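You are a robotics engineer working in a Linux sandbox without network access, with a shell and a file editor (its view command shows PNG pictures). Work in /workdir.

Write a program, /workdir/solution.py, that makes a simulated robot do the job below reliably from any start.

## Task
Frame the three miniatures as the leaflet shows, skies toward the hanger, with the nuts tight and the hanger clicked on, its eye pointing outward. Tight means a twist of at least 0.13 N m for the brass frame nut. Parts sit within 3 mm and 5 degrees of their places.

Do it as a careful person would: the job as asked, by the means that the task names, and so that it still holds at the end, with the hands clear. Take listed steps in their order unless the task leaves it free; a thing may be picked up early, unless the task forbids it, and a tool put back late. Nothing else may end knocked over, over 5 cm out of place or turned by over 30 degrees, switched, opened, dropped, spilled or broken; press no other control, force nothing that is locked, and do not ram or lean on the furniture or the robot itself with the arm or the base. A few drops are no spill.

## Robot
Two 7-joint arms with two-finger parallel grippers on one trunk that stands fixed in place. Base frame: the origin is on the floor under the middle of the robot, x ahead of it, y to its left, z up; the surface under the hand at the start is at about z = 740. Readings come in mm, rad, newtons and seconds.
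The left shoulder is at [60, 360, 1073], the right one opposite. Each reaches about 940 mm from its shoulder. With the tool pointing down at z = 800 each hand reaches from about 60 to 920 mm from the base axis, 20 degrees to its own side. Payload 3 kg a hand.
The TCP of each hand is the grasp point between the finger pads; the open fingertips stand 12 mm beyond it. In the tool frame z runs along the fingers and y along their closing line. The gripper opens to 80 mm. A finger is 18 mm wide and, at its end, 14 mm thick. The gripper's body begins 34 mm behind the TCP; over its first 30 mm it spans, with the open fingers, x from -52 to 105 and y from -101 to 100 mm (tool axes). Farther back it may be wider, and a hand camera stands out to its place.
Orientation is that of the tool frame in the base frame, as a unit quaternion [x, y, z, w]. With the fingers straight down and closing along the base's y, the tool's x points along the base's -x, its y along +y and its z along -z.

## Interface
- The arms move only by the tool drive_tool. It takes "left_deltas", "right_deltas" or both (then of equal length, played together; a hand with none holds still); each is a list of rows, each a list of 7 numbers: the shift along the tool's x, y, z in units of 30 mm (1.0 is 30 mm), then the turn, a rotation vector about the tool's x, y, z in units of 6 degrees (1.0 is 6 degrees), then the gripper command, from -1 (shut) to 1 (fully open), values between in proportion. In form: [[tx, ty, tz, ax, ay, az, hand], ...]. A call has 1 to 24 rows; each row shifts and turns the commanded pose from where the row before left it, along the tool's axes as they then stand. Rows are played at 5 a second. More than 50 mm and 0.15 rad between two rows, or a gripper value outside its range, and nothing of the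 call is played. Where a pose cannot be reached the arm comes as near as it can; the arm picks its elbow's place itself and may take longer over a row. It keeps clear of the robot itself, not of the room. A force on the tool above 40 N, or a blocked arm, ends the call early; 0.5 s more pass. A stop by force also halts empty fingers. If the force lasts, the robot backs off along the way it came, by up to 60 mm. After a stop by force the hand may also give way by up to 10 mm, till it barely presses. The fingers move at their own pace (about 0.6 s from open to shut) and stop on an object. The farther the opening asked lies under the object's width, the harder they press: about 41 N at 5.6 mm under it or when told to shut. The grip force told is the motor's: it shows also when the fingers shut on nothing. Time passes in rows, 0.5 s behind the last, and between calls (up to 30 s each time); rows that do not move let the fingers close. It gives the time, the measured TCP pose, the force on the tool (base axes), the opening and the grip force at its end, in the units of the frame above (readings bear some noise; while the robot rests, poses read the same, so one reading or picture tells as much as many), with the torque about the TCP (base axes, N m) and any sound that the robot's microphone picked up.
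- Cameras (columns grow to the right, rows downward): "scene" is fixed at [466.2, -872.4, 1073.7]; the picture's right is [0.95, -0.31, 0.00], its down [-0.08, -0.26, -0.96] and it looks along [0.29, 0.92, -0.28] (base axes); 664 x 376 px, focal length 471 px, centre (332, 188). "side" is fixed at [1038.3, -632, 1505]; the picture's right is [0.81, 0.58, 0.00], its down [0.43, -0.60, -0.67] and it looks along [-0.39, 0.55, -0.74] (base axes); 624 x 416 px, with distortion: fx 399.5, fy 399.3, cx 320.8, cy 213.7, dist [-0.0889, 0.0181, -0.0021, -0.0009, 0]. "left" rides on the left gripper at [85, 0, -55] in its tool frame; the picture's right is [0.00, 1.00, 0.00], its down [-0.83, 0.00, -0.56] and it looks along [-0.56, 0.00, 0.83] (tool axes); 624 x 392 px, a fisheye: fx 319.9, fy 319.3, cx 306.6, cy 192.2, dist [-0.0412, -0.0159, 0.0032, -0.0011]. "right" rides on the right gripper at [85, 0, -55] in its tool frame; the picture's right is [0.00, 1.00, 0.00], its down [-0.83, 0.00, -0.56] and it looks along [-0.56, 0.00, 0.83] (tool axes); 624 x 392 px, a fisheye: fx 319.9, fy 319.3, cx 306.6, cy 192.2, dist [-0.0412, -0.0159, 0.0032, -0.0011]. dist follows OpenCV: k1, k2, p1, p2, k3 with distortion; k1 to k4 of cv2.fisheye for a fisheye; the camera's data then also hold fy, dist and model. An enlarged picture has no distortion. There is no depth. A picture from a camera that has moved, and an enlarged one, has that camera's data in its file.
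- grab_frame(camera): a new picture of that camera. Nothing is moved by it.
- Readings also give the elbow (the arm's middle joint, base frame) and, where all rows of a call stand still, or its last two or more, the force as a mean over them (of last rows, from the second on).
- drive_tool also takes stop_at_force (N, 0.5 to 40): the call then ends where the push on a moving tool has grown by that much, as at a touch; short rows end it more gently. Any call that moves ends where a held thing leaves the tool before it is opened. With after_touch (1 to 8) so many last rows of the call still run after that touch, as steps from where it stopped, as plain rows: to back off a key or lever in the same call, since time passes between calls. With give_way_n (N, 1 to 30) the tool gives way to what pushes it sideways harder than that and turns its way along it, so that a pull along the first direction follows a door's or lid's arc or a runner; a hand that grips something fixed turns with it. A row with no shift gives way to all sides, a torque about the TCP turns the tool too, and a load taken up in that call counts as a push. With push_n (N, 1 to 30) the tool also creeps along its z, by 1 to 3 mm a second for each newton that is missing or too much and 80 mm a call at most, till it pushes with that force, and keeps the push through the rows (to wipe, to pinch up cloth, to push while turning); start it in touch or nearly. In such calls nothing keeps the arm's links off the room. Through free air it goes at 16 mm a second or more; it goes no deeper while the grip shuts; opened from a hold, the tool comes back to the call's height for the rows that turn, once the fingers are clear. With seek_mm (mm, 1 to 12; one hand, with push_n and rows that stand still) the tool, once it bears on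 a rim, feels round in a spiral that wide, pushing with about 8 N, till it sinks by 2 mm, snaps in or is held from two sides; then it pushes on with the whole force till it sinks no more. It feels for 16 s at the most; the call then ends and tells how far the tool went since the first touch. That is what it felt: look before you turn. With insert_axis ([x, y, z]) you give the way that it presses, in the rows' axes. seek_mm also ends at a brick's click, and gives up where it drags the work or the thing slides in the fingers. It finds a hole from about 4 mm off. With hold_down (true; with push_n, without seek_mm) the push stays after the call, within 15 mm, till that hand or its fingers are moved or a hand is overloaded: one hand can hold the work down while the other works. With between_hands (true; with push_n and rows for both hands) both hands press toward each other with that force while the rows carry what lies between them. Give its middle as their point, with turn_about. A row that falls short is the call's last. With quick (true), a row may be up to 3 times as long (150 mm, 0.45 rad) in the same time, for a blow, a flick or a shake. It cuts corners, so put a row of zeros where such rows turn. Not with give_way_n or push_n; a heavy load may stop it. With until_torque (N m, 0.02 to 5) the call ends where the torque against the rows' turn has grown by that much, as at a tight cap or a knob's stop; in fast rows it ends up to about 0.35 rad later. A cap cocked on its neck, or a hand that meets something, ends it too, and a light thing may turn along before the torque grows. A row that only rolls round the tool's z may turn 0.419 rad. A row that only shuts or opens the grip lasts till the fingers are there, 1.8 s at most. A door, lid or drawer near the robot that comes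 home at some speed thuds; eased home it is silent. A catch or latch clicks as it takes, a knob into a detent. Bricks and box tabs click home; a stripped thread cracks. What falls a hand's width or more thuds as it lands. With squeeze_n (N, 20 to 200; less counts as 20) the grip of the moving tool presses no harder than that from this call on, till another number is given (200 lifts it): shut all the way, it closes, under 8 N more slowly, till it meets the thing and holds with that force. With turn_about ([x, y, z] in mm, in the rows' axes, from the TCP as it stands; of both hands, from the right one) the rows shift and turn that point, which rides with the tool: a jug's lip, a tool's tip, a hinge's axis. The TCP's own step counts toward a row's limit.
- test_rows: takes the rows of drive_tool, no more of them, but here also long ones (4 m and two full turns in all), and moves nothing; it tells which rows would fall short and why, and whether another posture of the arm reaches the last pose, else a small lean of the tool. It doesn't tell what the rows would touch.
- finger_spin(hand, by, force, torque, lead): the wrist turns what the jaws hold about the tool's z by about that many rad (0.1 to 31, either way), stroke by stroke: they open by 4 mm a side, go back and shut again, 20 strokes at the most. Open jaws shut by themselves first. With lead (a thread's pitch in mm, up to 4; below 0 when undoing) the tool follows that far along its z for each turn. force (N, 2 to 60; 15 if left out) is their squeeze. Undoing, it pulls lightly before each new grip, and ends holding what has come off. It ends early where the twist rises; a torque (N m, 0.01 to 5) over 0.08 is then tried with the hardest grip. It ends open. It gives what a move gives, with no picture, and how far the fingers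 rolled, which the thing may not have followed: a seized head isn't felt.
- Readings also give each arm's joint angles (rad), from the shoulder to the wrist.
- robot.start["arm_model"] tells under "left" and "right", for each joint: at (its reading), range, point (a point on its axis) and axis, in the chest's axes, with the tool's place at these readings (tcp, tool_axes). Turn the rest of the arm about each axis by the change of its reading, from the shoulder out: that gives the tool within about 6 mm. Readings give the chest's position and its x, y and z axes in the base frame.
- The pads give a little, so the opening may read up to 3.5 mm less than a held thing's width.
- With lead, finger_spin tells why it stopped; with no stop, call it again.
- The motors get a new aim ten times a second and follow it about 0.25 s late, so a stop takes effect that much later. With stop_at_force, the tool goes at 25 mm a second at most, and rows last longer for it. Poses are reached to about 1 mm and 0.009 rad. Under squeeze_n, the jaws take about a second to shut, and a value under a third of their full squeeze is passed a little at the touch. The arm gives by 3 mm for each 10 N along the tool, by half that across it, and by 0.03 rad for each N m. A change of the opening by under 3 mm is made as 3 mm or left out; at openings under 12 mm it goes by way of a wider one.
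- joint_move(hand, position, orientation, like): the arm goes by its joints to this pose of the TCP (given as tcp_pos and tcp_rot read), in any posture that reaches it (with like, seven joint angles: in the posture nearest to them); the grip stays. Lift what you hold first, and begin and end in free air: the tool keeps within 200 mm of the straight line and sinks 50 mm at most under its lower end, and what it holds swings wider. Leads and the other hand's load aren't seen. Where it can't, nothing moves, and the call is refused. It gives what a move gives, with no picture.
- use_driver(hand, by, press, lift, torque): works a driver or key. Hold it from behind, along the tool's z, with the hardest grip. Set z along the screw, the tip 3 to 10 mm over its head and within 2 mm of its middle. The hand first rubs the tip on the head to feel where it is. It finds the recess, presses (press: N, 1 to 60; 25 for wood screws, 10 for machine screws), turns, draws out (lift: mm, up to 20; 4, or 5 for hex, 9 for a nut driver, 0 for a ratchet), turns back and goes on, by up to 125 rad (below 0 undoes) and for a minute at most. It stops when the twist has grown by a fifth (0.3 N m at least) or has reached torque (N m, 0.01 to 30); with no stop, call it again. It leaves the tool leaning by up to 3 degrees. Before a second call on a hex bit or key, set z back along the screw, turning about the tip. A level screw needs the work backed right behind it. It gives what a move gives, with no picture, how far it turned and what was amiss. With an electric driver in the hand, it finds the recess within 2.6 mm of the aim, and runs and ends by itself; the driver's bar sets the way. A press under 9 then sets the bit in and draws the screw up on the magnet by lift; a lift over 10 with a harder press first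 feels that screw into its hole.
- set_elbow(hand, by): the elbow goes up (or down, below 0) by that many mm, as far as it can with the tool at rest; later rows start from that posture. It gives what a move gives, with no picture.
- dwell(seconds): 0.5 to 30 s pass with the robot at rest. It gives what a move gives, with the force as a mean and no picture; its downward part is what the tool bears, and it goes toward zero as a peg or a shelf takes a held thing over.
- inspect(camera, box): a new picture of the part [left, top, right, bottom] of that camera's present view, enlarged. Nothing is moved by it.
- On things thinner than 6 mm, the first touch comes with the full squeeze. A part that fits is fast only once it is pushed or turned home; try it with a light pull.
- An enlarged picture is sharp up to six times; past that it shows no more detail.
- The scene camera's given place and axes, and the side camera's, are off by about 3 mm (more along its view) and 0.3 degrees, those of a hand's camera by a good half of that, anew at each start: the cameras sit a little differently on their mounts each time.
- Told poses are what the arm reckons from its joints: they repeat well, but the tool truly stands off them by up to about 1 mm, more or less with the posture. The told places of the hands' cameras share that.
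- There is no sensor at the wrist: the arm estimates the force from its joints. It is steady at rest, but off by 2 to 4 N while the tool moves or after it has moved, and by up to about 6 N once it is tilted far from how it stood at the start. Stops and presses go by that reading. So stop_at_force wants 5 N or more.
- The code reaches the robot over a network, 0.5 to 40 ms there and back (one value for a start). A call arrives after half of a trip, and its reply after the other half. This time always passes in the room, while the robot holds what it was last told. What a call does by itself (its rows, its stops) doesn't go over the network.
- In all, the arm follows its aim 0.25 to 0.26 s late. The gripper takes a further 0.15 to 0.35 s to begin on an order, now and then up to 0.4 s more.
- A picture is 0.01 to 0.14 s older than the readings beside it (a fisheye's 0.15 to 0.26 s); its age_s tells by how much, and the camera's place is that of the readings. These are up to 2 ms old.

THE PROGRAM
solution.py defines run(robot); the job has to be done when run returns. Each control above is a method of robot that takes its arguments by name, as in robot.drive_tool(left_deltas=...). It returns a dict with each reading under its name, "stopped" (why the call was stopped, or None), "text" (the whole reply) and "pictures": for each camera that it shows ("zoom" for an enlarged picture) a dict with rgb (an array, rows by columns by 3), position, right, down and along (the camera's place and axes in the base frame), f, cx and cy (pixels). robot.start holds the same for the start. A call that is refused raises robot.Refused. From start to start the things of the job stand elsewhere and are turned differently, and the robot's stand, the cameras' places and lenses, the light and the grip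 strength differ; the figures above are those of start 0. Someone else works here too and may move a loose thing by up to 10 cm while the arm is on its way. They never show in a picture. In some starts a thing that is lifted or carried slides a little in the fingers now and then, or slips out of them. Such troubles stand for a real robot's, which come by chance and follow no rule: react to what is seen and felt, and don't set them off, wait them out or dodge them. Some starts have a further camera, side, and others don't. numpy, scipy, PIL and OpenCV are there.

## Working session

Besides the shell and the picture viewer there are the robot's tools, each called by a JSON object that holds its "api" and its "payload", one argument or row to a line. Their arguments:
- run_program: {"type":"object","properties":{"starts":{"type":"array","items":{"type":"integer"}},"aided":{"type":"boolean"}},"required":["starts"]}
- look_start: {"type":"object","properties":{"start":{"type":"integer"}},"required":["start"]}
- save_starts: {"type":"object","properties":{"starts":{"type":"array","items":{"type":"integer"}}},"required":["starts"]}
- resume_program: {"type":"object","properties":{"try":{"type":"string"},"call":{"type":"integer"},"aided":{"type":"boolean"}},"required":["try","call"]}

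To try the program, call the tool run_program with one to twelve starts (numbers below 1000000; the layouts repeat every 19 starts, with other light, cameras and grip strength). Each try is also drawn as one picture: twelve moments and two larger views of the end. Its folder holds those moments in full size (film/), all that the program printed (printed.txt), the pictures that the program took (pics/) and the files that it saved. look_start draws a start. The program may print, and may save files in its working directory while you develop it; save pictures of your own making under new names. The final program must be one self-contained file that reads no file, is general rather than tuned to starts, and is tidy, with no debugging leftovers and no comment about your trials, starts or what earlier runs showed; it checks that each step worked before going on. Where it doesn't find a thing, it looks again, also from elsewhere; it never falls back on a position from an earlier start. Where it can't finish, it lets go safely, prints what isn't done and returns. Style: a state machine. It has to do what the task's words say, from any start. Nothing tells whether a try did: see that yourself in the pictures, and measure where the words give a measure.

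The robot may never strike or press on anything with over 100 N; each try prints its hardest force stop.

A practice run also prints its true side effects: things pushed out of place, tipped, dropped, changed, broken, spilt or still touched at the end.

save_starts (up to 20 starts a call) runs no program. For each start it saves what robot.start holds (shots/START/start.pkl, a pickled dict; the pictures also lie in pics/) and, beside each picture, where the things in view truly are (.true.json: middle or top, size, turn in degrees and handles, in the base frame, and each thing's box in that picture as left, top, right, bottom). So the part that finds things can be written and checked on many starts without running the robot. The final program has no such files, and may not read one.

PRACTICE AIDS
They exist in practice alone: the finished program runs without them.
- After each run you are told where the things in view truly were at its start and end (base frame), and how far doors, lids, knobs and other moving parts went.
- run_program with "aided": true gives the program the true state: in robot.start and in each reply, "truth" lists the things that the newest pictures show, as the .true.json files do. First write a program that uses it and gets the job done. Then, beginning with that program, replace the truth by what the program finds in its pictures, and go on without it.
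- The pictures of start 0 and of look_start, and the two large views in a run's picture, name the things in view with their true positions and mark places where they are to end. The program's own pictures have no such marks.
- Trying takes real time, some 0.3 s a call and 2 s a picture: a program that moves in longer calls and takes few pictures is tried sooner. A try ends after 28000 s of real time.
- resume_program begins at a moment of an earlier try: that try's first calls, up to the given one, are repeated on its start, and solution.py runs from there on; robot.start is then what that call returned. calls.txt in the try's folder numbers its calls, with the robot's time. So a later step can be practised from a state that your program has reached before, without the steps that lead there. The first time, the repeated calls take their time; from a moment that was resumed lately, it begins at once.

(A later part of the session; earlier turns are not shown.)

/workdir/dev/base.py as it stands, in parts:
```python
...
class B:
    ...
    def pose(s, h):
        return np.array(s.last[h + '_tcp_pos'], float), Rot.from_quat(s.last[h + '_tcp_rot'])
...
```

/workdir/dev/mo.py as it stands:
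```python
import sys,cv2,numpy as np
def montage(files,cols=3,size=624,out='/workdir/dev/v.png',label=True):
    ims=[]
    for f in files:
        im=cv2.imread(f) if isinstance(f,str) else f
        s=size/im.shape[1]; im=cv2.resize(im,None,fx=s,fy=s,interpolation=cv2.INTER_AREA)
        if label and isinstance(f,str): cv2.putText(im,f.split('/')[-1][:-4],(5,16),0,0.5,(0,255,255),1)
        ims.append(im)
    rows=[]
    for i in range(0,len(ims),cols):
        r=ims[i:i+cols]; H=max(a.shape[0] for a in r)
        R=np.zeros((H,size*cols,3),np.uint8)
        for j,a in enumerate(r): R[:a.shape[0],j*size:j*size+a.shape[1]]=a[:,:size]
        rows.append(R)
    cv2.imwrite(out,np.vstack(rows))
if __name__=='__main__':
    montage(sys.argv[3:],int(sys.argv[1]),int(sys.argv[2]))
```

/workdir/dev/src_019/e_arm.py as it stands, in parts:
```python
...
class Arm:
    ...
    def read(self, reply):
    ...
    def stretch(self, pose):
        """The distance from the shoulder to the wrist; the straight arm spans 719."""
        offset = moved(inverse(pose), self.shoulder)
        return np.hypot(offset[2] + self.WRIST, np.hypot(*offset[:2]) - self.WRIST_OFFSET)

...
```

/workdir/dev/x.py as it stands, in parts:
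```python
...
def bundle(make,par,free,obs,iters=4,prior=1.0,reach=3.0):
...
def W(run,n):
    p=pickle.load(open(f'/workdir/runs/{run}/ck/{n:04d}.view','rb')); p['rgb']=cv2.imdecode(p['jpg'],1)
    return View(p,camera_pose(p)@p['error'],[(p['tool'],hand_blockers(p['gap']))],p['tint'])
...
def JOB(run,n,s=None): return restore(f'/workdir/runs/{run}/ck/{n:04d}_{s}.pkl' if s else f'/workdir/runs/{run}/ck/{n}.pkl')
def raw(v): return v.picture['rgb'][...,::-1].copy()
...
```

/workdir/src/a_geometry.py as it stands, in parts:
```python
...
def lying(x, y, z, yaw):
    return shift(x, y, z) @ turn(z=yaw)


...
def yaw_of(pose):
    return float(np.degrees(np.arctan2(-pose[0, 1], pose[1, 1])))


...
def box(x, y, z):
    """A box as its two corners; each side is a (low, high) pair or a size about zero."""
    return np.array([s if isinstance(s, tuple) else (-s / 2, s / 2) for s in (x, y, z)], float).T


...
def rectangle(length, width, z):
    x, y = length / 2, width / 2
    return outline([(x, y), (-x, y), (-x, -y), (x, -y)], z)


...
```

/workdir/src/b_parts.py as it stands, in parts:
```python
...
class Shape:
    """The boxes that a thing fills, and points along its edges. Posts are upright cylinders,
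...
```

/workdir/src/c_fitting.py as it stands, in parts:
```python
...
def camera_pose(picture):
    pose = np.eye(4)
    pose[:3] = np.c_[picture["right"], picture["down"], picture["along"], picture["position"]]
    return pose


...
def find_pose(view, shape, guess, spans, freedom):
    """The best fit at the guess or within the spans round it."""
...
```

```bash
cd /workdir && python3 --version && python3 -c "
import pickle,itertools
c=itertools.cycle([1,2,3]);next(c);print(next(pickle.loads(pickle.dumps(c))))" ; cat dev/x.py dev/dry.py; cat dev/lg.sh
```

```text
Python 3.13.15
2
import sys,pickle,glob,time,functools,os; sys.path.insert(0,'/workdir/dev')
for f in sorted(glob.glob('/workdir/src/*.py')): exec(compile(open(f).read(),f,'exec'))
from mo import montage
def log(*a): print(*[round(float(x),2) if isinstance(x,float) else x for x in a])
np.set_printoptions(precision=2,suppress=True,linewidth=170)
_w=open('/workdir/dev/w.py').read(); exec(_w[_w.index('def L(f)'):_w.index('def bundle')])
@functools.cache
def corr(run,hand):
    p=L(f'{run}/fin80_{hand}' if run.startswith('006') else f'{run}/fin{hand}')
    v=View(p,p['mount']); sh=finger_shape(p['gap'])
    P=search_pose(v,sh,np.eye(4),[6,6,6,0,0,0]); P=search_pose(v,sh,P,[1,1,1,0,0,0]); f=fit_pose(v,sh,P,[2,2,2,.2,.2,.2],4)
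    assert f.support>.7,(run,hand,f.support)
    return inverse(p['mount'])@inverse(f.pose)@p['mount']
def V(n):
    p=L(n); return View(p,camera_pose(p)@corr(n.split('/')[0],p['hand']),[(p['tool'],hand_blockers(p['gap']))])
def bundle(make,par,free,obs,iters=4,prior=1.0,reach=3.0):
    p0=dict(par)
    for it in range(iters):
        sh=make(par); A=np.eye(len(free))/prior**2; b=-A@np.array([par[k]-p0[k] for k in free]); sup=[]; D=[]
        for k in free:
            d=make({**par,k:par[k]+1e-3}).points
            D.append(d if d.shape==sh.points.shape else 2*sh.points-make({**par,k:par[k]-1e-3}).points)
        for o in obs:
            v,pose,fr=o[:3]; f=fit_pose(v,sh,pose,fr,reach); sup.append(f.support); o[3:]=[f]
            ch=visible_edges(v,sh,f.pose); px,n,m=edge_geometry(v,sh,f.pose,ch); off,s=edge_offsets(v,px,n,reach)
            Jp=np.einsum('pk,pkj->pj',n,m); Jg=np.stack([((v.project(moved(f.pose,d[ch]))-px)*n).sum(1)*1e3 for d in D],1)
            w=s*np.clip(1-(off/(reach*1.2 if it<iters-2 else reach*.7))**2,0,1)**2
            H=Jp.T@(Jp*w[:,None])+np.diag(1/np.maximum(fr,1e-3)**2); C=Jp.T@(Jg*w[:,None])
            A+=Jg.T@(Jg*w[:,None])-C.T@np.linalg.solve(H,C); b+=Jg.T@(w*off)
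        for k,x in zip(free,np.linalg.solve(A,b)): par[k]+=float(x)
    print({k:round(par[k],2) for k in free},'support',np.mean(sup).round(2),np.min(sup).round(2))
    return make(par)
def near_truth(v,name):
    c=[t for t in v.picture['truth'] if t['name'].endswith(name)]; tcp=v.picture['tool'][:3,3]
    t=min(c,key=lambda t:np.hypot(*(t['centre']-tcp)[:2]))
    P=lying(*t['centre'][:2],t['foot_top_z'][0],t['yaw']+90*(name!='rail'))
    return P@shift(-15) if name=='back' else P
R7=[f'007_start{s}' for s in (15,34,53,72)]; R8=[f'008_start{s}' for s in (15,34,53)]; R6=[f'006_start{s}' for s in S10]
def search_pose(v,sh,P,spans): return search_poses(v,sh,P,np.array(spans,float),1)[0]
def survey_views(r):
    out=[]
    for h in ('left','right'):
        vs=[V(f'{r}/sv_{h}{i}') for i in range(4)]; note_table_tints(vs)
        out+=vs
    return out
def true_things(T):
    out=[]
    for t in T:
        k=[k for k in KINDS if k.name.split()[0] in t['name'].split()[0:1] and 'mini' in k.name or t['name'].endswith(k.name) or (t['name']=='frame back' and k is FRAME)][0]
        out.append(Thing(k,lying(*t['centre'][:2],t['foot_top_z'][0],t['yaw']+90*(k is not RAIL))@shift(-15*(k is FRAME)),None))
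    return out
def top_image(top,things=()):
    im=np.zeros((*top.source.shape,3),np.uint8)
    for i,v in enumerate(top.views): m=top.source==i; im[m]=sample(v.picture['rgb'],v.project(top.points))[m]
    for t in things:
        q=moved(t.pose,t.kind.shape.points); q=t.eye+(q-t.eye)*((754-t.eye[2])/(q[:,2:]-t.eye[2]))
        for a,b in np.round((q[::3,:2]-top.points[0,0,:2])/1.5).astype(int):
            if 0<=a<im.shape[0] and 0<=b<im.shape[1]: im[a,b]=(255,0,255)
    return im[::-1,::-1,::-1].copy()
_w=open('/workdir/dev/wrap.py').read(); exec(_w[_w.index('def kind_named'):_w.index('def log(')]+_w[_w.index('def restore'):_w.index('_picture =')])
def W(run,n):
    p=pickle.load(open(f'/workdir/runs/{run}/ck/{n:04d}.view','rb')); p['rgb']=cv2.imdecode(p['jpg'],1)
    return View(p,camera_pose(p)@p['error'],[(p['tool'],hand_blockers(p['gap']))],p['tint'])
def views(run): return sorted(int(f[-9:-5]) for f in glob.glob(f'/workdir/runs/{run}/ck/*.view'))
def states(run):
    S=[l.split()[:2] for l in open(f'/workdir/runs/{run}/log.txt') if l[0].isdigit()]; vs=views(run)
    return [(int(n),s,[v for v in vs if int(n)<v<=int(m)],f'{int(m):04d}_{t}') for (n,s),(m,t) in zip(S,S[1:])]
def JOB(run,n,s=None): return restore(f'/workdir/runs/{run}/ck/{n:04d}_{s}.pkl' if s else f'/workdir/runs/{run}/ck/{n}.pkl')
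def raw(v): return v.picture['rgb'][...,::-1].copy()
def drops(runs):
    out=[]
    for r in runs:
        for l in open(f'/workdir/runs/{r}/log.txt'):
            if 'DROP' in l: n,ns,P=eval(l.split('DROP')[1]); out.append((r,kind_named(n),ns,np.array(P)))
    return out
R17=[os.path.basename(d) for d in sorted(glob.glob('/workdir/runs/017_*'))]
def marks(v,shape,f):
    im=raw(v)
    for p in v.project(moved(f.pose,shape.points[visible_edges(v,shape,f.pose)])): cv2.circle(im,(int(p[0]+.5),int(p[1]+.5)),1,(0,0,255),-1)
    for p in f.marks: cv2.circle(im,(int(p[0]+.5),int(p[1]+.5)),1,(0,255,0),-1)
    return im
def before(r,n):
    S=states(r); i=[k for k,s in enumerate(S) if n in s[2]][0]; return JOB(r,S[i-1][3])
exec(open('/workdir/dev/x.py').read())
import types
def checkpoint(j,s): pass
OUT=[]
def log(*a):
    if a[0]=='pick': OUT.append(f"{a[1][0].upper()}:{a[2][:3]}"+(f"/t{a[5]:.0f}" if a[5]>1 else '')+('/M' if a[7]<0 else '')+('/long' if J.pick.grip.width>70 else '')+(f'/d{J.draw_by}' if a[2]=='frame' else ''))
    if a[0]=='set_down': OUT.append('>(%d,%d)'%tuple(a[1][:2]))
class Fake:
    class Refused(Exception): pass
    def __init__(s,n):
        s.start=pickle.load(open(f'/workdir/shots/{n}/start.pkl','rb')); s.last=dict(s.start); s.P={}; s.n=0; s.rows=0
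        for h in('left','right'):
            P=shift(*s.start[h+'_tcp_pos']); P[:3,:3]=Rotation.from_quat(s.start[h+'_tcp_rot']).as_matrix(); s.P[h]=P
    def drive_tool(s,left_deltas=None,right_deltas=None,**kw):
        h='left' if left_deltas else 'right'; s.n+=1; a=J.arms[h=='right']
        for r in left_deltas or right_deltas:
            r=np.array(r); assert np.linalg.norm(r[:3])*30<50 and np.linalg.norm(r[3:6])*6<8.55,r
            s.P[h]=s.P[h]@shift(*r[:3]*30)@turn(*r[3:6]*6); s.rows+=1
            if a.stretch(s.P[h])>717 or abs(wrapped(yaw_of(s.P[h])-a.easy_yaw(s.P[h])))>160: OUT.append('!REACH')
        g=(r[6]+1)*40
        s.last={**s.last,'stopped':None,h+'_tcp_pos':s.P[h][:3,3],h+'_tcp_rot':Rotation.from_matrix(s.P[h][:3,:3]).as_quat(),h+'_finger_gap':g if g>1 else J.pick.grip.width,
          h+'_joint angles':[0]*6+[np.radians(a.side*wrapped(yaw_of(s.P[h])-a.easy_yaw(s.P[h]))-45)]}
        return s.last
    def finger_spin(s,**kw): return {**s.last,'stopped':'rose to the torque'}
Arm.wring=lambda s,e:(setattr(s,'heard','snap'),1)[1]
Job.press=lambda s:s.tick_off
Arm.calibrate=lambda s:True
Arm.look=lambda s,p=None:types.SimpleNamespace(blockers=[])
def survey(s):
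    if s.scene.frame: return None
    f=f'/tmp/scene_{r}.pkl'
    if not os.path.exists(f):
        globals().update(REAL); s.scene.update(TopView(survey_views(r)),[k for k,_ in s.steps]); c=s.scene
        pickle.dump((c.frame.pose,[(t.kind.name,t.pose) for t in c.loose],c.room,0,c.leaflet),open(f,'wb'))
    F,lo,*rest=pickle.load(open(f,'rb')); c=s.scene; c.room,c.corner,c.leaflet=rest; F[2,3]=742; c.clutter=TopView.points[::4,::4][c.room[::4,::4]==0]-(0,0,2); c.frame=Thing(FRAME,F)
    c.loose=[Thing([k for k in KINDS if k.name==n][0],P) for n,P in lo]
    for t in c.loose: t.pose[2,3]=752 if t.kind in FLATS else 740
    globals().update(FAKE); return s.plan
REAL={k:globals()[k] for k in('examine','find_pose','unlikeness')}
FAKE=dict(examine=lambda v,t,o:t.pose,find_pose=lambda v,sh,P,*a:Fit(P,1,np.zeros(6)),unlikeness=lambda *a:0)
Job.survey=survey
_low=Arm.lower
Arm.lower=lambda s,z,step,force=5:_low(s,z+7*(force==6)+4*(force==7 and step<2),step,force)
for r in eval(sys.argv[1]):
    OUT.clear(); t0=time.time(); R=Fake(int(r.split('start')[1])); J=Job(R); J.run(); print(r,R.n,R.rows,'%.0fs'%(time.time()-t0),' '.join(OUT))
#!/bin/bash
# lg.sh run from to : compact log
awk -v a=${2:-0} -v b=${3:-9999} '/^[0-9]/{n=$1; if(n>=a&&n<=b) printf "\n%s %s%s", $1,$2,$3; next} n>=a&&n<=b{gsub(/ +/," "); gsub(/\[ /,"["); gsub(/ \]/,"]"); printf " |%s", substr($0,1,'${4:-170}')}' /workdir/runs/$1/log.txt | grep '|'<string>:3: DeprecationWarning: Pickle, copy, and deepcopy support will be removed from itertools in Python 3.14.
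```

```bash
cd /workdir && sed -n 803,822p <(grep -n '' runs/019_start23/log_calls.txt | cut -d: -f2-) | head -0; awk '$1>=800 && $1<=824' runs/019_start23/log_calls.txt | cut -c1-330; dev/lg.sh 019_start23 790 830 120
```

```text
801 drive_tool left [807.1, 142.6, 930.1] [-0.6, 1.5, 1.1] [-0.16, -0.06, 0.16] 80.0 q [8, 54, 14] 
805 drive_tool left [807.5, 142.7, 960.4] [-0.4, 0.8, 0.7] [-0.09, 0.0, -0.11] 80.0 q [8, 53, 15] 
806 drive_tool left [826.9, 166.9, 930.0] [0.5, 0.6, 0.3] [-0.18, 0.09, -0.03] 80.0 q [12, 58, 5] 
811 drive_tool left [823.9, 194.7, 968.4] [-0.1, 0.9, 1.3] [-0.17, -0.02, -0.16] 80.0 q [6, 53, 13] stops so far: 1, the hardest at 40 N | stopped in row 13 (left hand): the force on the tool passed its limit at 40 N (the readings are from after the stop); the commanded pose is now the measured one
812 drive_tool left [823.7, 194.8, 997.9] [-0.3, 1.0, 0.9] [-0.17, -0.16, -0.09] 80.0 q [6, 53, 13] stops so far: 1, the hardest at 40 N
813 drive_tool left [817.6, 143.7, 929.3] [-0.5, 0.6, 0.5] [-0.09, -0.09, -0.03] 80.0 q [18, 57, -3] stops so far: 1, the hardest at 40 N
816 drive_tool left [817.2, 143.7, 959.6] [0.3, 0.8, -0.3] [-0.03, 0.07, -0.26] 80.0 q [18, 56, -3] stops so far: 1, the hardest at 40 N
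817 drive_tool left [479.8, 290.3, 1029.4] [-0.2, 1.6, 0.4] [-0.16, -0.1, -0.04] 80.0 q [10, -10, -1] stops so far: 1, the hardest at 40 N
819 drive_tool left [709.3, 290.6, 1029.1] [-1.1, 0.0, 0.2] [-0.09, -0.09, -0.12] 80.0 q [7, 31, -2] stops so far: 1, the hardest at 40 N
821 drive_tool left [709.5, 550.3, 1028.8] [0.3, 0.4, 0.0] [-0.16, -0.03, -0.05] 80.0 q [-9, 36, -8] stops so far: 1, the hardest at 40 N
823 drive_tool left [479.5, 549.9, 1029.0] [0.8, 0.7, -0.8] [-0.13, 0.04, -0.04] 80.0 q [-10, -4, -12] stops so far: 1, the hardest at 40 N
790 plan[19] | SETBACK no hand can get at the hanger
791 seek[19] | examine hanger 0.7 [5.34 9.22 -0.69] [906.62 78.76 765.35] 126.54
794 plan[19] | SETBACK no hand can get at the hanger
795 seek[19] | examine hanger 0.64 [22.26 -26.41 12.25] [920.69 119.68 752.33] 129.29 | examine hanger 0.55 [14.99 -5.54 -0.67] [1017.12 23.7 748.8] 38.17 | examine hanger 0.61 [53.42 -11.44 -1.99] [1013.52 -56.73 749.29] 38.59
800 seek[19] | examine hanger 0.63 [32.95 -5.42 -0.92] [887.71 49.04 752.59] 70.37 | examine hanger 0.69 [34.74 -21.2 -4.98] [877.83 147.79 776.62] 109.09
804 plan[19] | SETBACK no hand can get at the hanger
805 seek[19] | examine hanger 0.64 [-3.25 -2.02 -1.1] [918.6 159.48 749.33] 53.89 | examine hanger 0.43 [-12.58 0.57 -0.43] [922.91 86.8 758.26] 54.38 | examine hanger 0.65 [0.07 -2.09 0.47] [936.36 75.66 764.8] 127.48
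810 seek[19] | SETBACK the left arm fell short of its goal (stopped in row 13 (left hand): the force on the tool passed its limit at 4
812 seek[19] | examine hanger 0.71 [-5.01 -4.03 0.38] [928.72 251.55 752.21] 129.23
815 plan[19] | SETBACK the work makes no headway
816 survey[19] | SETBACK the right arm fell short of its goal (out of reach)
829 recover[19] | SETBACK the right arm fell short of its goal (out of reach)
830 recover[19] | SETBACK the right arm fell short of its goal (out of reach)
```

```bash
cd /workdir && grep -H "limit\|40 N" runs/019_*/log_calls.txt | grep -v "joint" | cut -c1-260 | head -20
```

```text
runs/019_start11/log_calls.txt:317 drive_tool right [707.4, -13.7, 777.7] [0.4, 0.7, 1.2] [-0.14, 0.1, 0.13] 31.2 q [35, 53, -8] stops so far: 1, the hardest at 40 N | stopped in row 1 (right hand): the force on the tool passed its limit at 40 N (the readings 
runs/019_start11/log_calls.txt:318 drive_tool right [707.2, -13.2, 807.4] [-0.7, -0.7, 1.0] [-0.01, 0.0, 0.07] 31.2 q [35, 50, -8] stops so far: 1, the hardest at 40 N
runs/019_start11/log_calls.txt:319 drive_tool right [707.2, -13.6, 840.4] [-1.7, -0.7, 0.4] [0.13, -0.23, 0.18] 79.6 q [36, 46, -8] stops so far: 1, the hardest at 40 N
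runs/019_start11/log_calls.txt:321 drive_tool right [607.1, -320.7, 814.2] [-1.6, 0.4, 0.6] [-0.04, -0.12, 0.06] 79.6 q [8, 25, -4] stops so far: 1, the hardest at 40 N
runs/019_start11/log_calls.txt:323 drive_tool right [607.1, -320.6, 814.2] [-1.6, 0.4, 0.6] [-0.04, -0.12, 0.06] 38.5 q [8, 25, -4] stops so far: 1, the hardest at 40 N
runs/019_start11/log_calls.txt:324 drive_tool right [607.1, -319.8, 774.1] [-0.4, 0.4, 1.2] [-0.05, 0.0, 0.18] 38.5 q [8, 31, -3] stops so far: 1, the hardest at 40 N
runs/019_start11/log_calls.txt:325 drive_tool right [606.9, -319.8, 761.3] [-2.0, -0.4, 0.5] [0.11, -0.17, 0.15] 38.5 q [8, 33, -3] stops so far: 1, the hardest at 40 N
runs/019_start11/log_calls.txt:326 drive_tool right [606.9, -319.8, 761.3] [-1.9, -0.4, 0.5] [0.12, -0.17, 0.15] 25.3 q [8, 33, -3] stops so far: 1, the hardest at 40 N
runs/019_start11/log_calls.txt:327 drive_tool right [606.4, -319.5, 791.5] [-0.9, 0.0, -0.8] [-0.04, -0.03, 0.11] 25.3 q [8, 28, -3] stops so far: 1, the hardest at 40 N
runs/019_start11/log_calls.txt:328 drive_tool right [708.4, 62.2, 822.3] [-2.0, -2.2, -0.5] [0.16, -0.29, 0.18] 25.3 q [36, 60, -5] stops so far: 1, the hardest at 40 N
runs/019_start11/log_calls.txt:330 drive_tool right [708.0, 61.4, 789.6] [-0.1, 0.3, -0.1] [0.0, 0.04, 0.1] 25.3 q [36, 63, -5] stops so far: 1, the hardest at 40 N
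runs/019_start11/log_calls.txt:331 drive_tool right [707.9, 61.4, 789.3] [0.3, -1.6, 1.9] [0.15, 0.05, 0.09] 25.3 q [36, 63, -5] stops so far: 1, the hardest at 40 N
runs/019_start11/log_calls.txt:332 drive_tool right [708.4, 61.7, 776.8] [-0.6, -1.1, 6.6] [0.02, 0.13, 0.11] 25.3 q [36, 65, -5] stops so far: 1, the hardest at 40 N
runs/019_start11/log_calls.txt:333 drive_tool right [709.1, 62.3, 776.8] [0.3, -1.8, 11.6] [0.03, 0.08, 0.12] 25.3 q [36, 65, -5] stops so far: 1, the hardest at 40 N
runs/019_start11/log_calls.txt:334 drive_tool right [709.0, 62.4, 776.8] [0.6, 0.2, 1.4] [0.01, 0.0, 0.14] 25.3 q [36, 65, -5] stops so far: 1, the hardest at 40 N | stopped in row 4 (right hand): the force on the tool changed by as much as was asked; the comm
runs/019_start11/log_calls.txt:335 drive_tool right [709.0, 62.4, 776.8] [0.7, 0.2, 0.9] [0.02, -0.03, 0.14] 31.2 q [36, 65, -5] stops so far: 1, the hardest at 40 N
runs/019_start11/log_calls.txt:336 drive_tool right [709.3, 62.5, 806.6] [0.4, -1.8, 0.3] [0.18, 0.01, 0.06] 31.2 q [36, 62, -5] stops so far: 1, the hardest at 40 N
runs/019_start11/log_calls.txt:337 drive_tool right [709.5, 62.3, 840.5] [-1.6, -0.9, 0.2] [0.1, -0.13, 0.12] 80.1 q [36, 58, -5] stops so far: 1, the hardest at 40 N
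runs/019_start11/log_calls.txt:339 drive_tool right [821.9, -284.8, 816.8] [0.1, -0.5, 2.5] [-0.01, 0.14, 0.23] 80.1 q [2, 51, 3] stops so far: 1, the hardest at 40 N
runs/019_start11/log_calls.txt:341 drive_tool right [821.9, -284.7, 816.8] [0.1, -0.5, 2.5] [-0.01, 0.13, 0.23] 38.1 q [2, 51, 3] stops so far: 1, the hardest at 40 N
```

```bash
cd /workdir && for s in 11 54; do grep -B5 "passed its limit" runs/019_start$s/log_calls.txt | sed 's/stops so far: [0-9]*, the hardest at//' | cut -c1-210; echo; done; awk '$1>=824 && $1<=832' runs/019_start23/log_calls.txt | sed 's/stops so far: [0-9]*, the hardest at//'| cut -c1-330; grep " right " runs/019_start23/log_calls.txt | awk '$1<824' | tail -3 | cut -c1-250
```

```text
312 drive_tool right [707.4, -14.1, 789.6] [-1.0, 0.7, -0.2] [-0.02, -0.1, 0.17] 25.3 q [35, 51, -8] 
313 drive_tool right [707.6, -14.1, 789.8] [-0.8, -0.2, 1.8] [-0.02, 0.0, 0.16] 25.3 q [35, 51, -8] 
314 drive_tool right [707.9, -13.6, 777.4] [-1.6, -0.6, 6.4] [0.01, 0.06, 0.17] 25.3 q [35, 53, -8] 
315 drive_tool right [708.0, -13.5, 777.3] [-1.4, -1.3, 10.9] [-0.02, 0.06, 0.18] 25.3 q [35, 53, -8] 
316 drive_tool right [708.0, -13.4, 777.4] [-0.6, -0.1, 1.8] [0.04, -0.03, 0.21] 25.3 q [35, 53, -8] stopped in row 4 (right hand): the force on the tool changed by as much as was asked; the commanded pose now 
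317 drive_tool right [707.4, -13.7, 777.7] [0.4, 0.7, 1.2] [-0.14, 0.1, 0.13] 31.2 q [35, 53, -8]  40 N | stopped in row 1 (right hand): the force on the tool passed its limit at 40 N (the readings are from aft

184 drive_tool left [653.6, 270.7, 795.3] [0.8, 0.9, 0.3] [-0.17, 0.08, -0.15] 0.0 q [6, 34, 3] 
185 drive_tool left [599.2, 275.3, 928.7] [0.2, 1.0, -0.1] [-0.1, 0.08, 0.03] 80.1 q [19, 11, -10] 
188 drive_tool left [659.7, 269.4, 808.9] [-0.2, 0.8, 0.2] [-0.09, 0.01, 0.02] 80.1 q [19, 33, -10] 
190 drive_tool left [659.6, 269.4, 808.8] [-0.3, 0.9, 0.3] [-0.11, 0.0, -0.01] 60.1 q [19, 33, -10] 
191 drive_tool left [660.7, 268.8, 779.1] [0.0, 1.4, 2.4] [-0.15, -0.07, -0.12] 60.1 q [18, 37, -9] 
192 drive_tool left [661.0, 269.1, 764.6] [1.0, -0.2, 1.7] [0.07, 0.18, 0.01] 60.1 q [17, 39, -9]  40 N | stopped in row 7 (left hand): the force on the tool passed its limit at 40 N (the readings are from afte
--
207 drive_tool left [672.2, 268.4, 797.9] [-0.3, 0.8, -0.2] [-0.23, 0.07, -0.08] 35.2 q [17, 36, -9]  40 N
208 drive_tool left [618.4, 273.0, 930.1] [1.4, -0.1, 0.9] [0.01, 0.14, -0.02] 79.6 q [19, 14, -10]  40 N
211 drive_tool left [672.9, 256.7, 808.9] [0.6, 0.0, 0.5] [-0.09, 0.08, -0.04] 79.6 q [17, 35, -8]  40 N
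213 drive_tool left [672.9, 256.7, 808.9] [0.1, 0.4, 0.3] [-0.09, 0.04, 0.08] 59.6 q [17, 35, -8]  40 N
214 drive_tool left [672.6, 257.1, 780.6] [1.1, 1.3, 2.3] [-0.22, 0.08, 0.04] 59.6 q [17, 39, -7]  40 N
215 drive_tool left [672.3, 257.6, 756.3] [0.3, 0.6, 1.5] [-0.17, 0.06, -0.05] 59.6 q [17, 42, -7]  40 N | stopped in row 10 (left hand): the force on the tool passed its limit at 40 N (the readings are from af

825 drive_tool left [420.0, 529.5, 999.0] [0.4, 1.3, 0.4] [-0.09, 0.0, -0.14] 80.0 q [-12, -21, -14]  40 N
826 drive_tool right [476.4, 31.2, 1032.2] [-2.0, -0.5, 0.5] [0.17, -0.14, -0.13] 80.0 q [159, -30, -109]  40 N
827 drive_tool right [480.3, 29.8, 1030.3] [-2.3, 0.2, 1.4] [0.01, -0.15, -0.17] 80.0 q [160, -30, -110]  40 N
829 drive_tool right [594.7, 18.4, 1030.7] [-0.4, 0.7, 0.0] [0.25, -0.06, -0.12] 80.0 q [164, -69, -91] right hand out of reach, approached as far as the arm can: row 4 (row 4: joint 1 at its end (1 is at the shoulder); short by 4.0 mm and 0.0 rad) |  40 N
830 drive_tool right [595.6, 16.5, 1038.8] [-0.2, 0.8, -0.3] [0.0, 0.04, -0.12] 80.0 q [164, -65, -94] right hand out of reach, approached as far as the arm can: row 3 (row 3: joint 1 at its end (1 is at the shoulder); short by 10.0 mm and 0.0 rad) |  40 N
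831 drive_tool right [594.7, 14.8, 1056.1] [-0.2, 0.1, 0.1] [0.11, 0.0, -0.12] 80.0 q [164, -65, -92] right hand out of reach, approached as far as the arm can: row 4 (row 4: joint 1 at its end (1 is at the shoulder); short by 12.0 mm and 0.0 rad) |  40 N
832 drive_tool right [596.2, 12.8, 1067.1] [-0.4, 0.3, 0.0] [0.01, -0.05, -0.08] 80.0 q [164, -65, -90] right hand out of reach, approached as far as the arm can: row 3 (row 3: joint 1 at its end (1 is at the shoulder); short by 5.0 mm and 0.0 rad) |  40 N
708 drive_tool right [420.4, -529.7, 1000.0] [-1.4, -1.4, -0.3] [0.23, -0.08, -0.02] 6.1 q [48, -57, -68] 
709 drive_tool right [583.2, 3.2, 930.7] [-0.8, 0.2, 0.9] [-0.06, -0.06, -0.09] 80.0 q [159, -49, -113] 
712 drive_tool right [420.1, -529.8, 999.6] [-0.3, 0.0, 1.7] [0.13, 0.03, -0.12] 80.0 q [47, -57, -68] 
```

```bash
cd /workdir && python3 - <<'E'
import glob,re,ast,numpy as np
for f in sorted(glob.glob('runs/01[689]_*/log_calls.txt')):
    out={'left':[],'right':[]}; mx={'left':0,'right':0}
    for l in open(f):
        m=re.match(r'(\d+) (\w+) (left|right) (\[.*?\]) .* q (\[.*?\])',l)
        if not m: continue
        p=ast.literal_eval(m[4]); q=ast.literal_eval(m[5])
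        mx[m[3]]=max(mx[m[3]],abs(q[2]))
        if abs(p[0]-420)<3 and abs(abs(p[1])-530)<3: out[m[3]].append(str(q[2])+('J' if m[2]=='joint_move' else ''))
    print(f[5:17],mx['left'],mx['right'],'L',' '.join(out['left']),'R',' '.join(out['right']))
E
ls runs/019_start23; cat runs/019_start23/printed.txt | tail -5
```

```text
016_start38/ 0 0 L  R 
016_start39/ 0 0 L  R 
016_start41/ 0 0 L  R 
016_start43/ 0 0 L  R 
016_start45/ 0 0 L  R 
016_start47/ 0 0 L  R 
016_start48/ 0 0 L  R 
016_start51/ 0 0 L  R 
016_start54/ 0 0 L  R 
016_start55/ 0 0 L  R 
016_start56/ 0 0 L  R 
016_start91/ 0 0 L  R 
018_start4/l 0 0 L  R 
019_start11/ 59 42 L -21 -14 -20 -30 -38 -40 -39 -59 -48 R -16 -11 -42 -41 -41 -35 -28 -37 -38
019_start12/ 29 32 L -16 -11 -17 -10 -9 -11 R -22 -16 -11 -3 3
019_start14/ 51 51 L -16 -10 -17 -3 -19 -10 -10 -18 -19 -42 -16 -13 -20 -20 R -17 -11 -5 2 9 16 17 17 6 -2 -48 -51 -51
019_start21/ 45 32 L -16 -11 -6 -12 -16 -11 -21 -21 1 -4 -12 -13 R -17 -11 -5 3 3 6 17 11 7 -18 -31 -32
019_start23/ 141 134 L -16 -11 -42 -42 -49 -141 -17J -19 12 23 -14 R -32 -26 -42 -43 -41 -51 -50 -59 -68 -68 -68
019_start45/ 45 56 L -16 -11 -11 -25 -23 -13 -6 -6 -6 -13 -12 5 30 30 31 R -18 -12 -5 2 -9 -24 -56 -16 -28 -34 -22
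019_start51/ 124 143 L -13 -8 -117 -16J 57 55 60 60 58 56 63 63 65 65 65 66 68 68 68 R -18 -11 -5 -4 4 27 38 11 12
019_start54/ 56 52 L -15 -10 -21 -45 -45 -53 -56 -9 -15 -18 -26 -43 -47 -50 -44 -15 -15 R -16 -10 -5 -35 -36 -49 -49 -44 -44 -52 -4 2 3 11 -14 -14 -14
019_start6/l 63 23 L -17 -12 -24 -14 -40 R -21 -14 -7 -1
019_start8/l 45 42 L -16 -11 -27 -29 -29 -10 1 -6 3 4 6 R -21 -14 -26 -26 -3 -3 -14 -17 -42 -36
calls.txt
ck
film
film.png
log.txt
log_calls.txt
pics
printed.txt
solution.py
Setback: the right arm fell short of its goal (out of reach).
Setback: the right arm fell short of its goal (out of reach).
Setback: the right arm fell short of its goal (out of reach).
Could not park: the right arm fell short of its goal (out of reach).
Not done: hanger
```

```bash
cd /workdir && grep -n "^811 \|^810 \|^ *811\b" runs/019_start23/calls.txt | cut -c1-400; ls runs/019_start23/film; cat > dev/t.py <<'E'
exec(open('/workdir/dev/x.py').read())
r='019_start23'
j=JOB(r,810,'seek'); print(j.lookouts, j.arm.aim[:3,3], yaw_of(j.arm.aim), j.arm.joints)
j2=JOB(r,811,'recover'); print(j2.arm.pose[:3,3], yaw_of(j2.arm.pose), j2.arm.joints, j2.arm.stretch(j2.arm.pose))
L=j.scene.leaflet; print(L.min(0),L.max(0))
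E
python3 dev/t.py
```

```text
810:810 2322.0 s inspect
811:811 2338.5 s drive_tool
00_0s.png
01_59s.png
02_109s.png
03_186s.png
04_292s.png
05_458s.png
06_750s.png
07_935s.png
08_1192s.png
09_1535s.png
10_1989s.png
11_2392s.png
[(array([[  1.  ,   0.  ,   0.  , 870.62],
       [  0.  ,   1.  ,   0.  , 156.2 ],
       [  0.  ,   0.  ,   1.  , 755.  ],
       [  0.  ,   0.  ,   0.  ,   1.  ]]), -15), (array([[  1.  ,   0.  ,   0.  , 870.62],
       [  0.  ,   1.  ,   0.  , 156.2 ],
       [  0.  ,   0.  ,   1.  , 755.  ],
       [  0.  ,   0.  ,   0.  ,   1.  ]]), 105), (array([[   1.  ,    0.  ,    0.  , 1030.62],
       [   0.  ,    1.  ,    0.  ,  156.2 ],
       [   0.  ,    0.  ,    1.  ,  755.  ],
       [   0.  ,    0.  ,    0.  ,    1.  ]]), 45), (array([[  0.5 ,  -0.87,   0.  , 950.62],
       [  0.87,   0.5 ,   0.  , 294.76],
       [  0.  ,   0.  ,   1.  , 755.  ],
       [  0.  ,   0.  ,   0.  ,   1.  ]]), 45), (array([[ -0.5 ,  -0.87,   0.  , 790.62],
       [  0.87,  -0.5 ,   0.  , 294.76],
       [  0.  ,   0.  ,   1.  , 755.  ],
       [  0.  ,   0.  ,   0.  ,   1.  ]]), 45), (array([[ -1.  ,  -0.  ,   0.  , 710.62],
       [  0.  ,  -1.  ,   0.  , 156.2 ],
       [  0.  ,   0.  ,   1.  , 755.  ],
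       [  0.  ,   0.  ,   0.  ,   1.  ]]), 45), (array([[ -0.5 ,   0.87,   0.  , 790.62],
       [ -0.87,  -0.5 ,   0.  ,  17.63],
       [  0.  ,   0.  ,   1.  , 755.  ],
       [  0.  ,   0.  ,   0.  ,   1.  ]]), 45), (array([[  0.5 ,   0.87,   0.  , 950.62],
       [ -0.87,   0.5 ,   0.  ,  17.63],
       [  0.  ,   0.  ,   1.  , 755.  ],
       [  0.  ,   0.  ,   0.  ,   1.  ]]), 45)] [826.72 167.24 930.  ] -14.119269871713826 [11.57 57.81  5.21 49.5  -4.53 72.71  1.2 ]
[823.9 194.7 968.4] -74.3129757586934 [  5.5   53.4   13.01  52.6  -11.    75.   -58.1 ] 701.1472428610318
[ 727.  -508.5  740. ] [1141.   687.   960.5]
```

View /workdir/runs/019_start23/film.png

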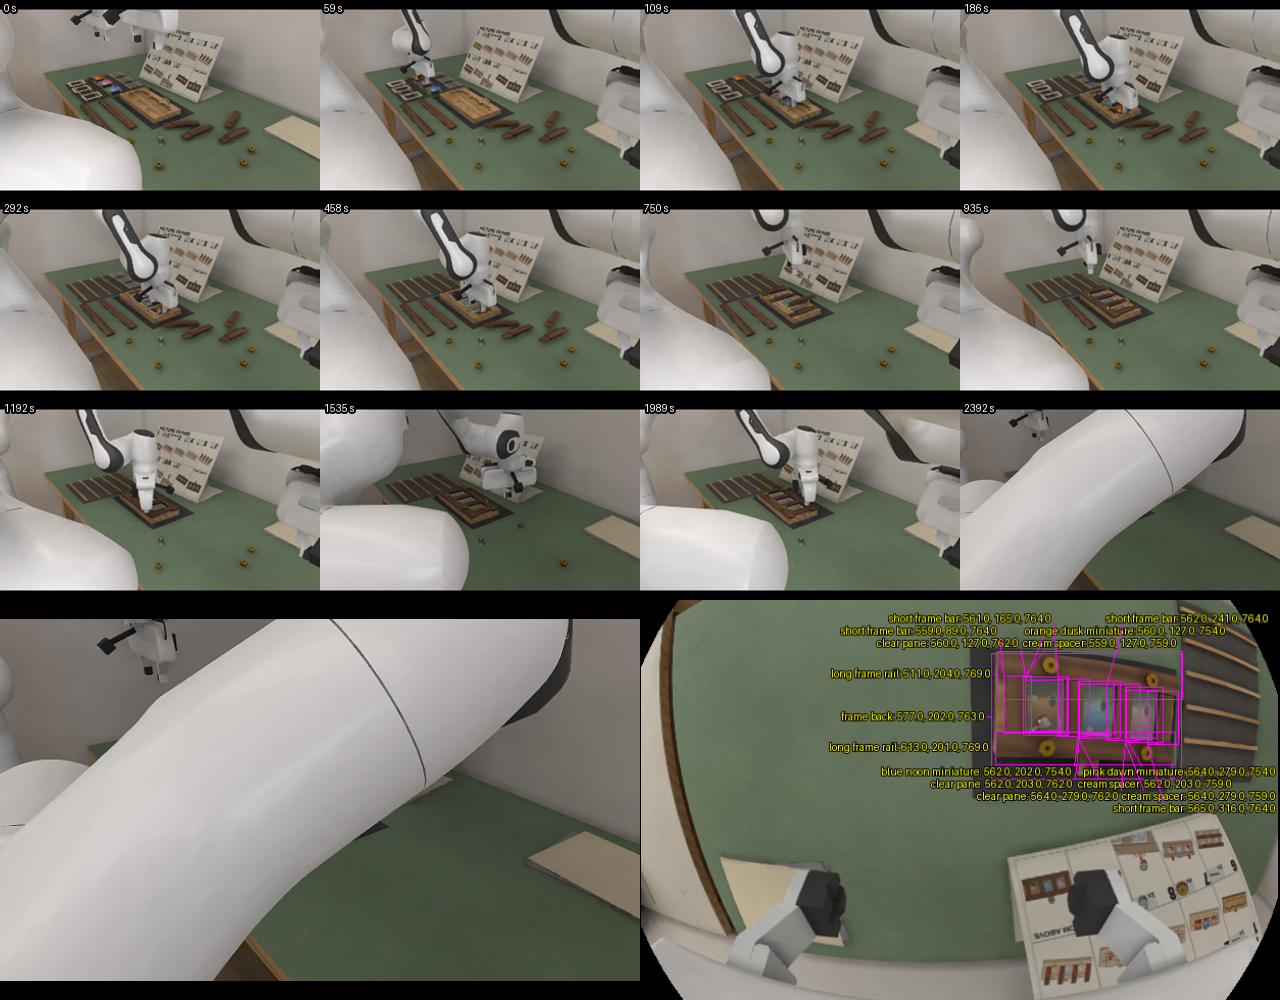

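```bash
cd /workdir && cat > dev/t.py <<'E'
exec(open('/workdir/dev/x.py').read())
r='019_start23'
vs=[W(r,n) for n in (818,824)]
for v in vs: print(v.eye)
montage([raw(v) for v in vs],2,624)
E
python3 dev/t.py
```

```text
[ 412.71  291.2  1103.53]
[ 412.31  550.5  1102.83]
```

View /workdir/dev/v.png

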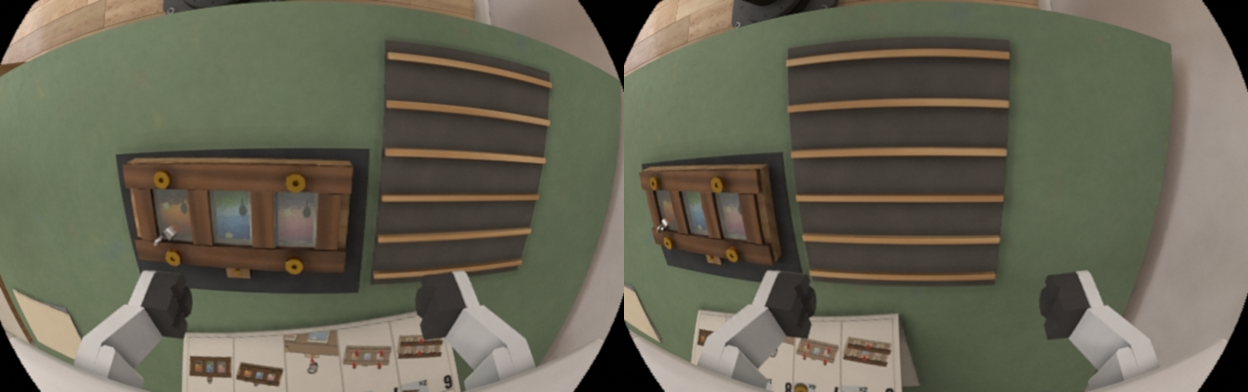

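```bash
cd /workdir && cat > dev/t.py <<'E'
exec(open('/workdir/dev/x.py').read())
S=pickle.load(open('shots/4/start.pkl','rb')); print(S['pictures'].keys())
S=pickle.load(open('shots/0/start.pkl','rb'))
ims=[S['pictures'][c]['rgb'][...,::-1].copy() for c in ('scene','side')]
im=np.zeros((416,664+624,3),np.uint8); im[:376,:664]=ims[0]; im[:,664:]=ims[1]; cv2.imwrite('dev/v.png',im)
r='019_start23'
def make(p):
    e=rectangle(p['L'],p['W'],2)
    sol=[]
    for x in (-p['a'],0,p['a']):
        for s in (-p['b'],p['b']):
            e+=[np.add(k,(x+s,0,0)) for k in rectangle(p['w'],p['l'],12)]
            sol.append(box(p['w'],p['l'],(0,12))+(x+s,0,0))
    return Shape(sol,e,spacing=3)
par=dict(L=306.,W=256.,a=112.,b=28.,w=8.,l=250.)
obs=[]
for n in (818,824):
    v=W(r,n); f=find_pose(v,make(par),lying(560,500,740,0),(25,25,0,0,0,2),(5,5,2,.5,.5,1)); print(f.support,f.pose[:3,3],yaw_of(f.pose))
    obs.append([v,f.pose,(5,5,1,.3,.3,1)])
bundle(make,par,list(par),obs)
E
python3 dev/t.py
```

```text
dict_keys(['scene', 'right', 'left', 'side'])
0.6205654407585687 [569.14 507.8  742.73] 0.30497195769715235
0.5668312355743163 [570.44 513.1  739.62] 0.16964686691908698
{'L': 299.27, 'W': 259.18, 'a': 111.22, 'b': 27.53, 'w': 8.53, 'l': 252.8} support 0.76 0.75
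```

View /workdir/dev/v.png

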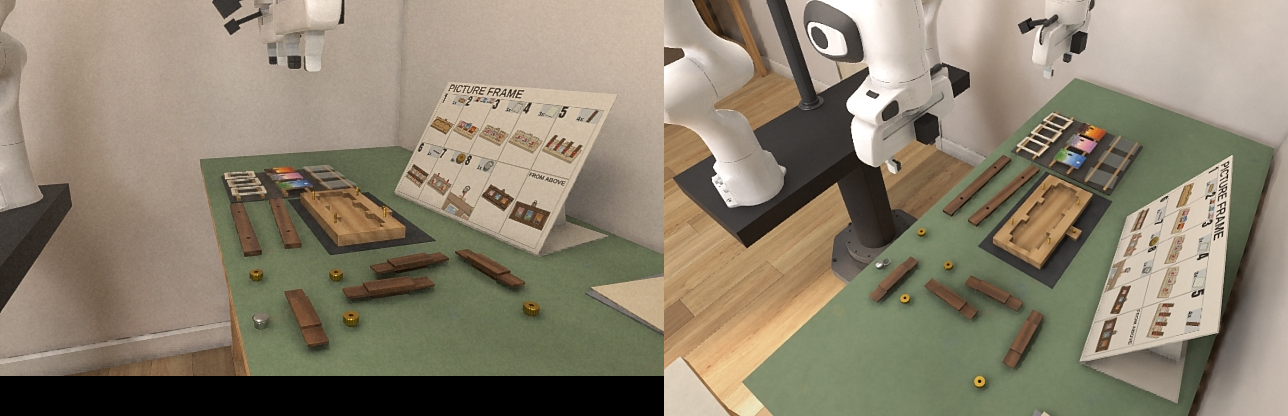

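```bash
cd /workdir && cat > dev/t.py <<'E'
exec(open('/workdir/dev/x.py').read())
S=pickle.load(open('shots/0/start.pkl','rb'))
def ray(c,px):
    p=S['pictures'][c]; K=np.array([[p['f'],0,p['cx']],[0,p.get('fy',p['f']),p['cy']],[0,0,1]])
    q=cv2.undistortPoints(np.float32([[px]]),K,np.array(p.get('dist',[0]*5),float))[0,0]
    P=camera_pose(p); d=P[:3,:3]@np.r_[q,1]; return P[:3,3],d/np.linalg.norm(d)
for a,b in (((446,82),(569,155)),((616,93),(556,334)),((538,254),(417,361)),((395,191),(465,220))):
    (o1,d1),(o2,d2)=ray('scene',a),ray('side',b)
    t=np.linalg.lstsq(np.c_[d1,-d2],o2-o1,rcond=None)[0]; print(o1+t[0]*d1,o2+t[1]*d2)
E
python3 dev/t.py
```

```text
[1091.25  163.56 1005.15] [1094.47  161.42 1002.12]
[1163.35 -254.85 1009.08] [1167.72 -260.06 1006.32]
[1019.01 -282.96  748.71] [1018.4  -282.19  749.08]
[947.73 126.61 750.84] [953.91 121.89 745.47]
```

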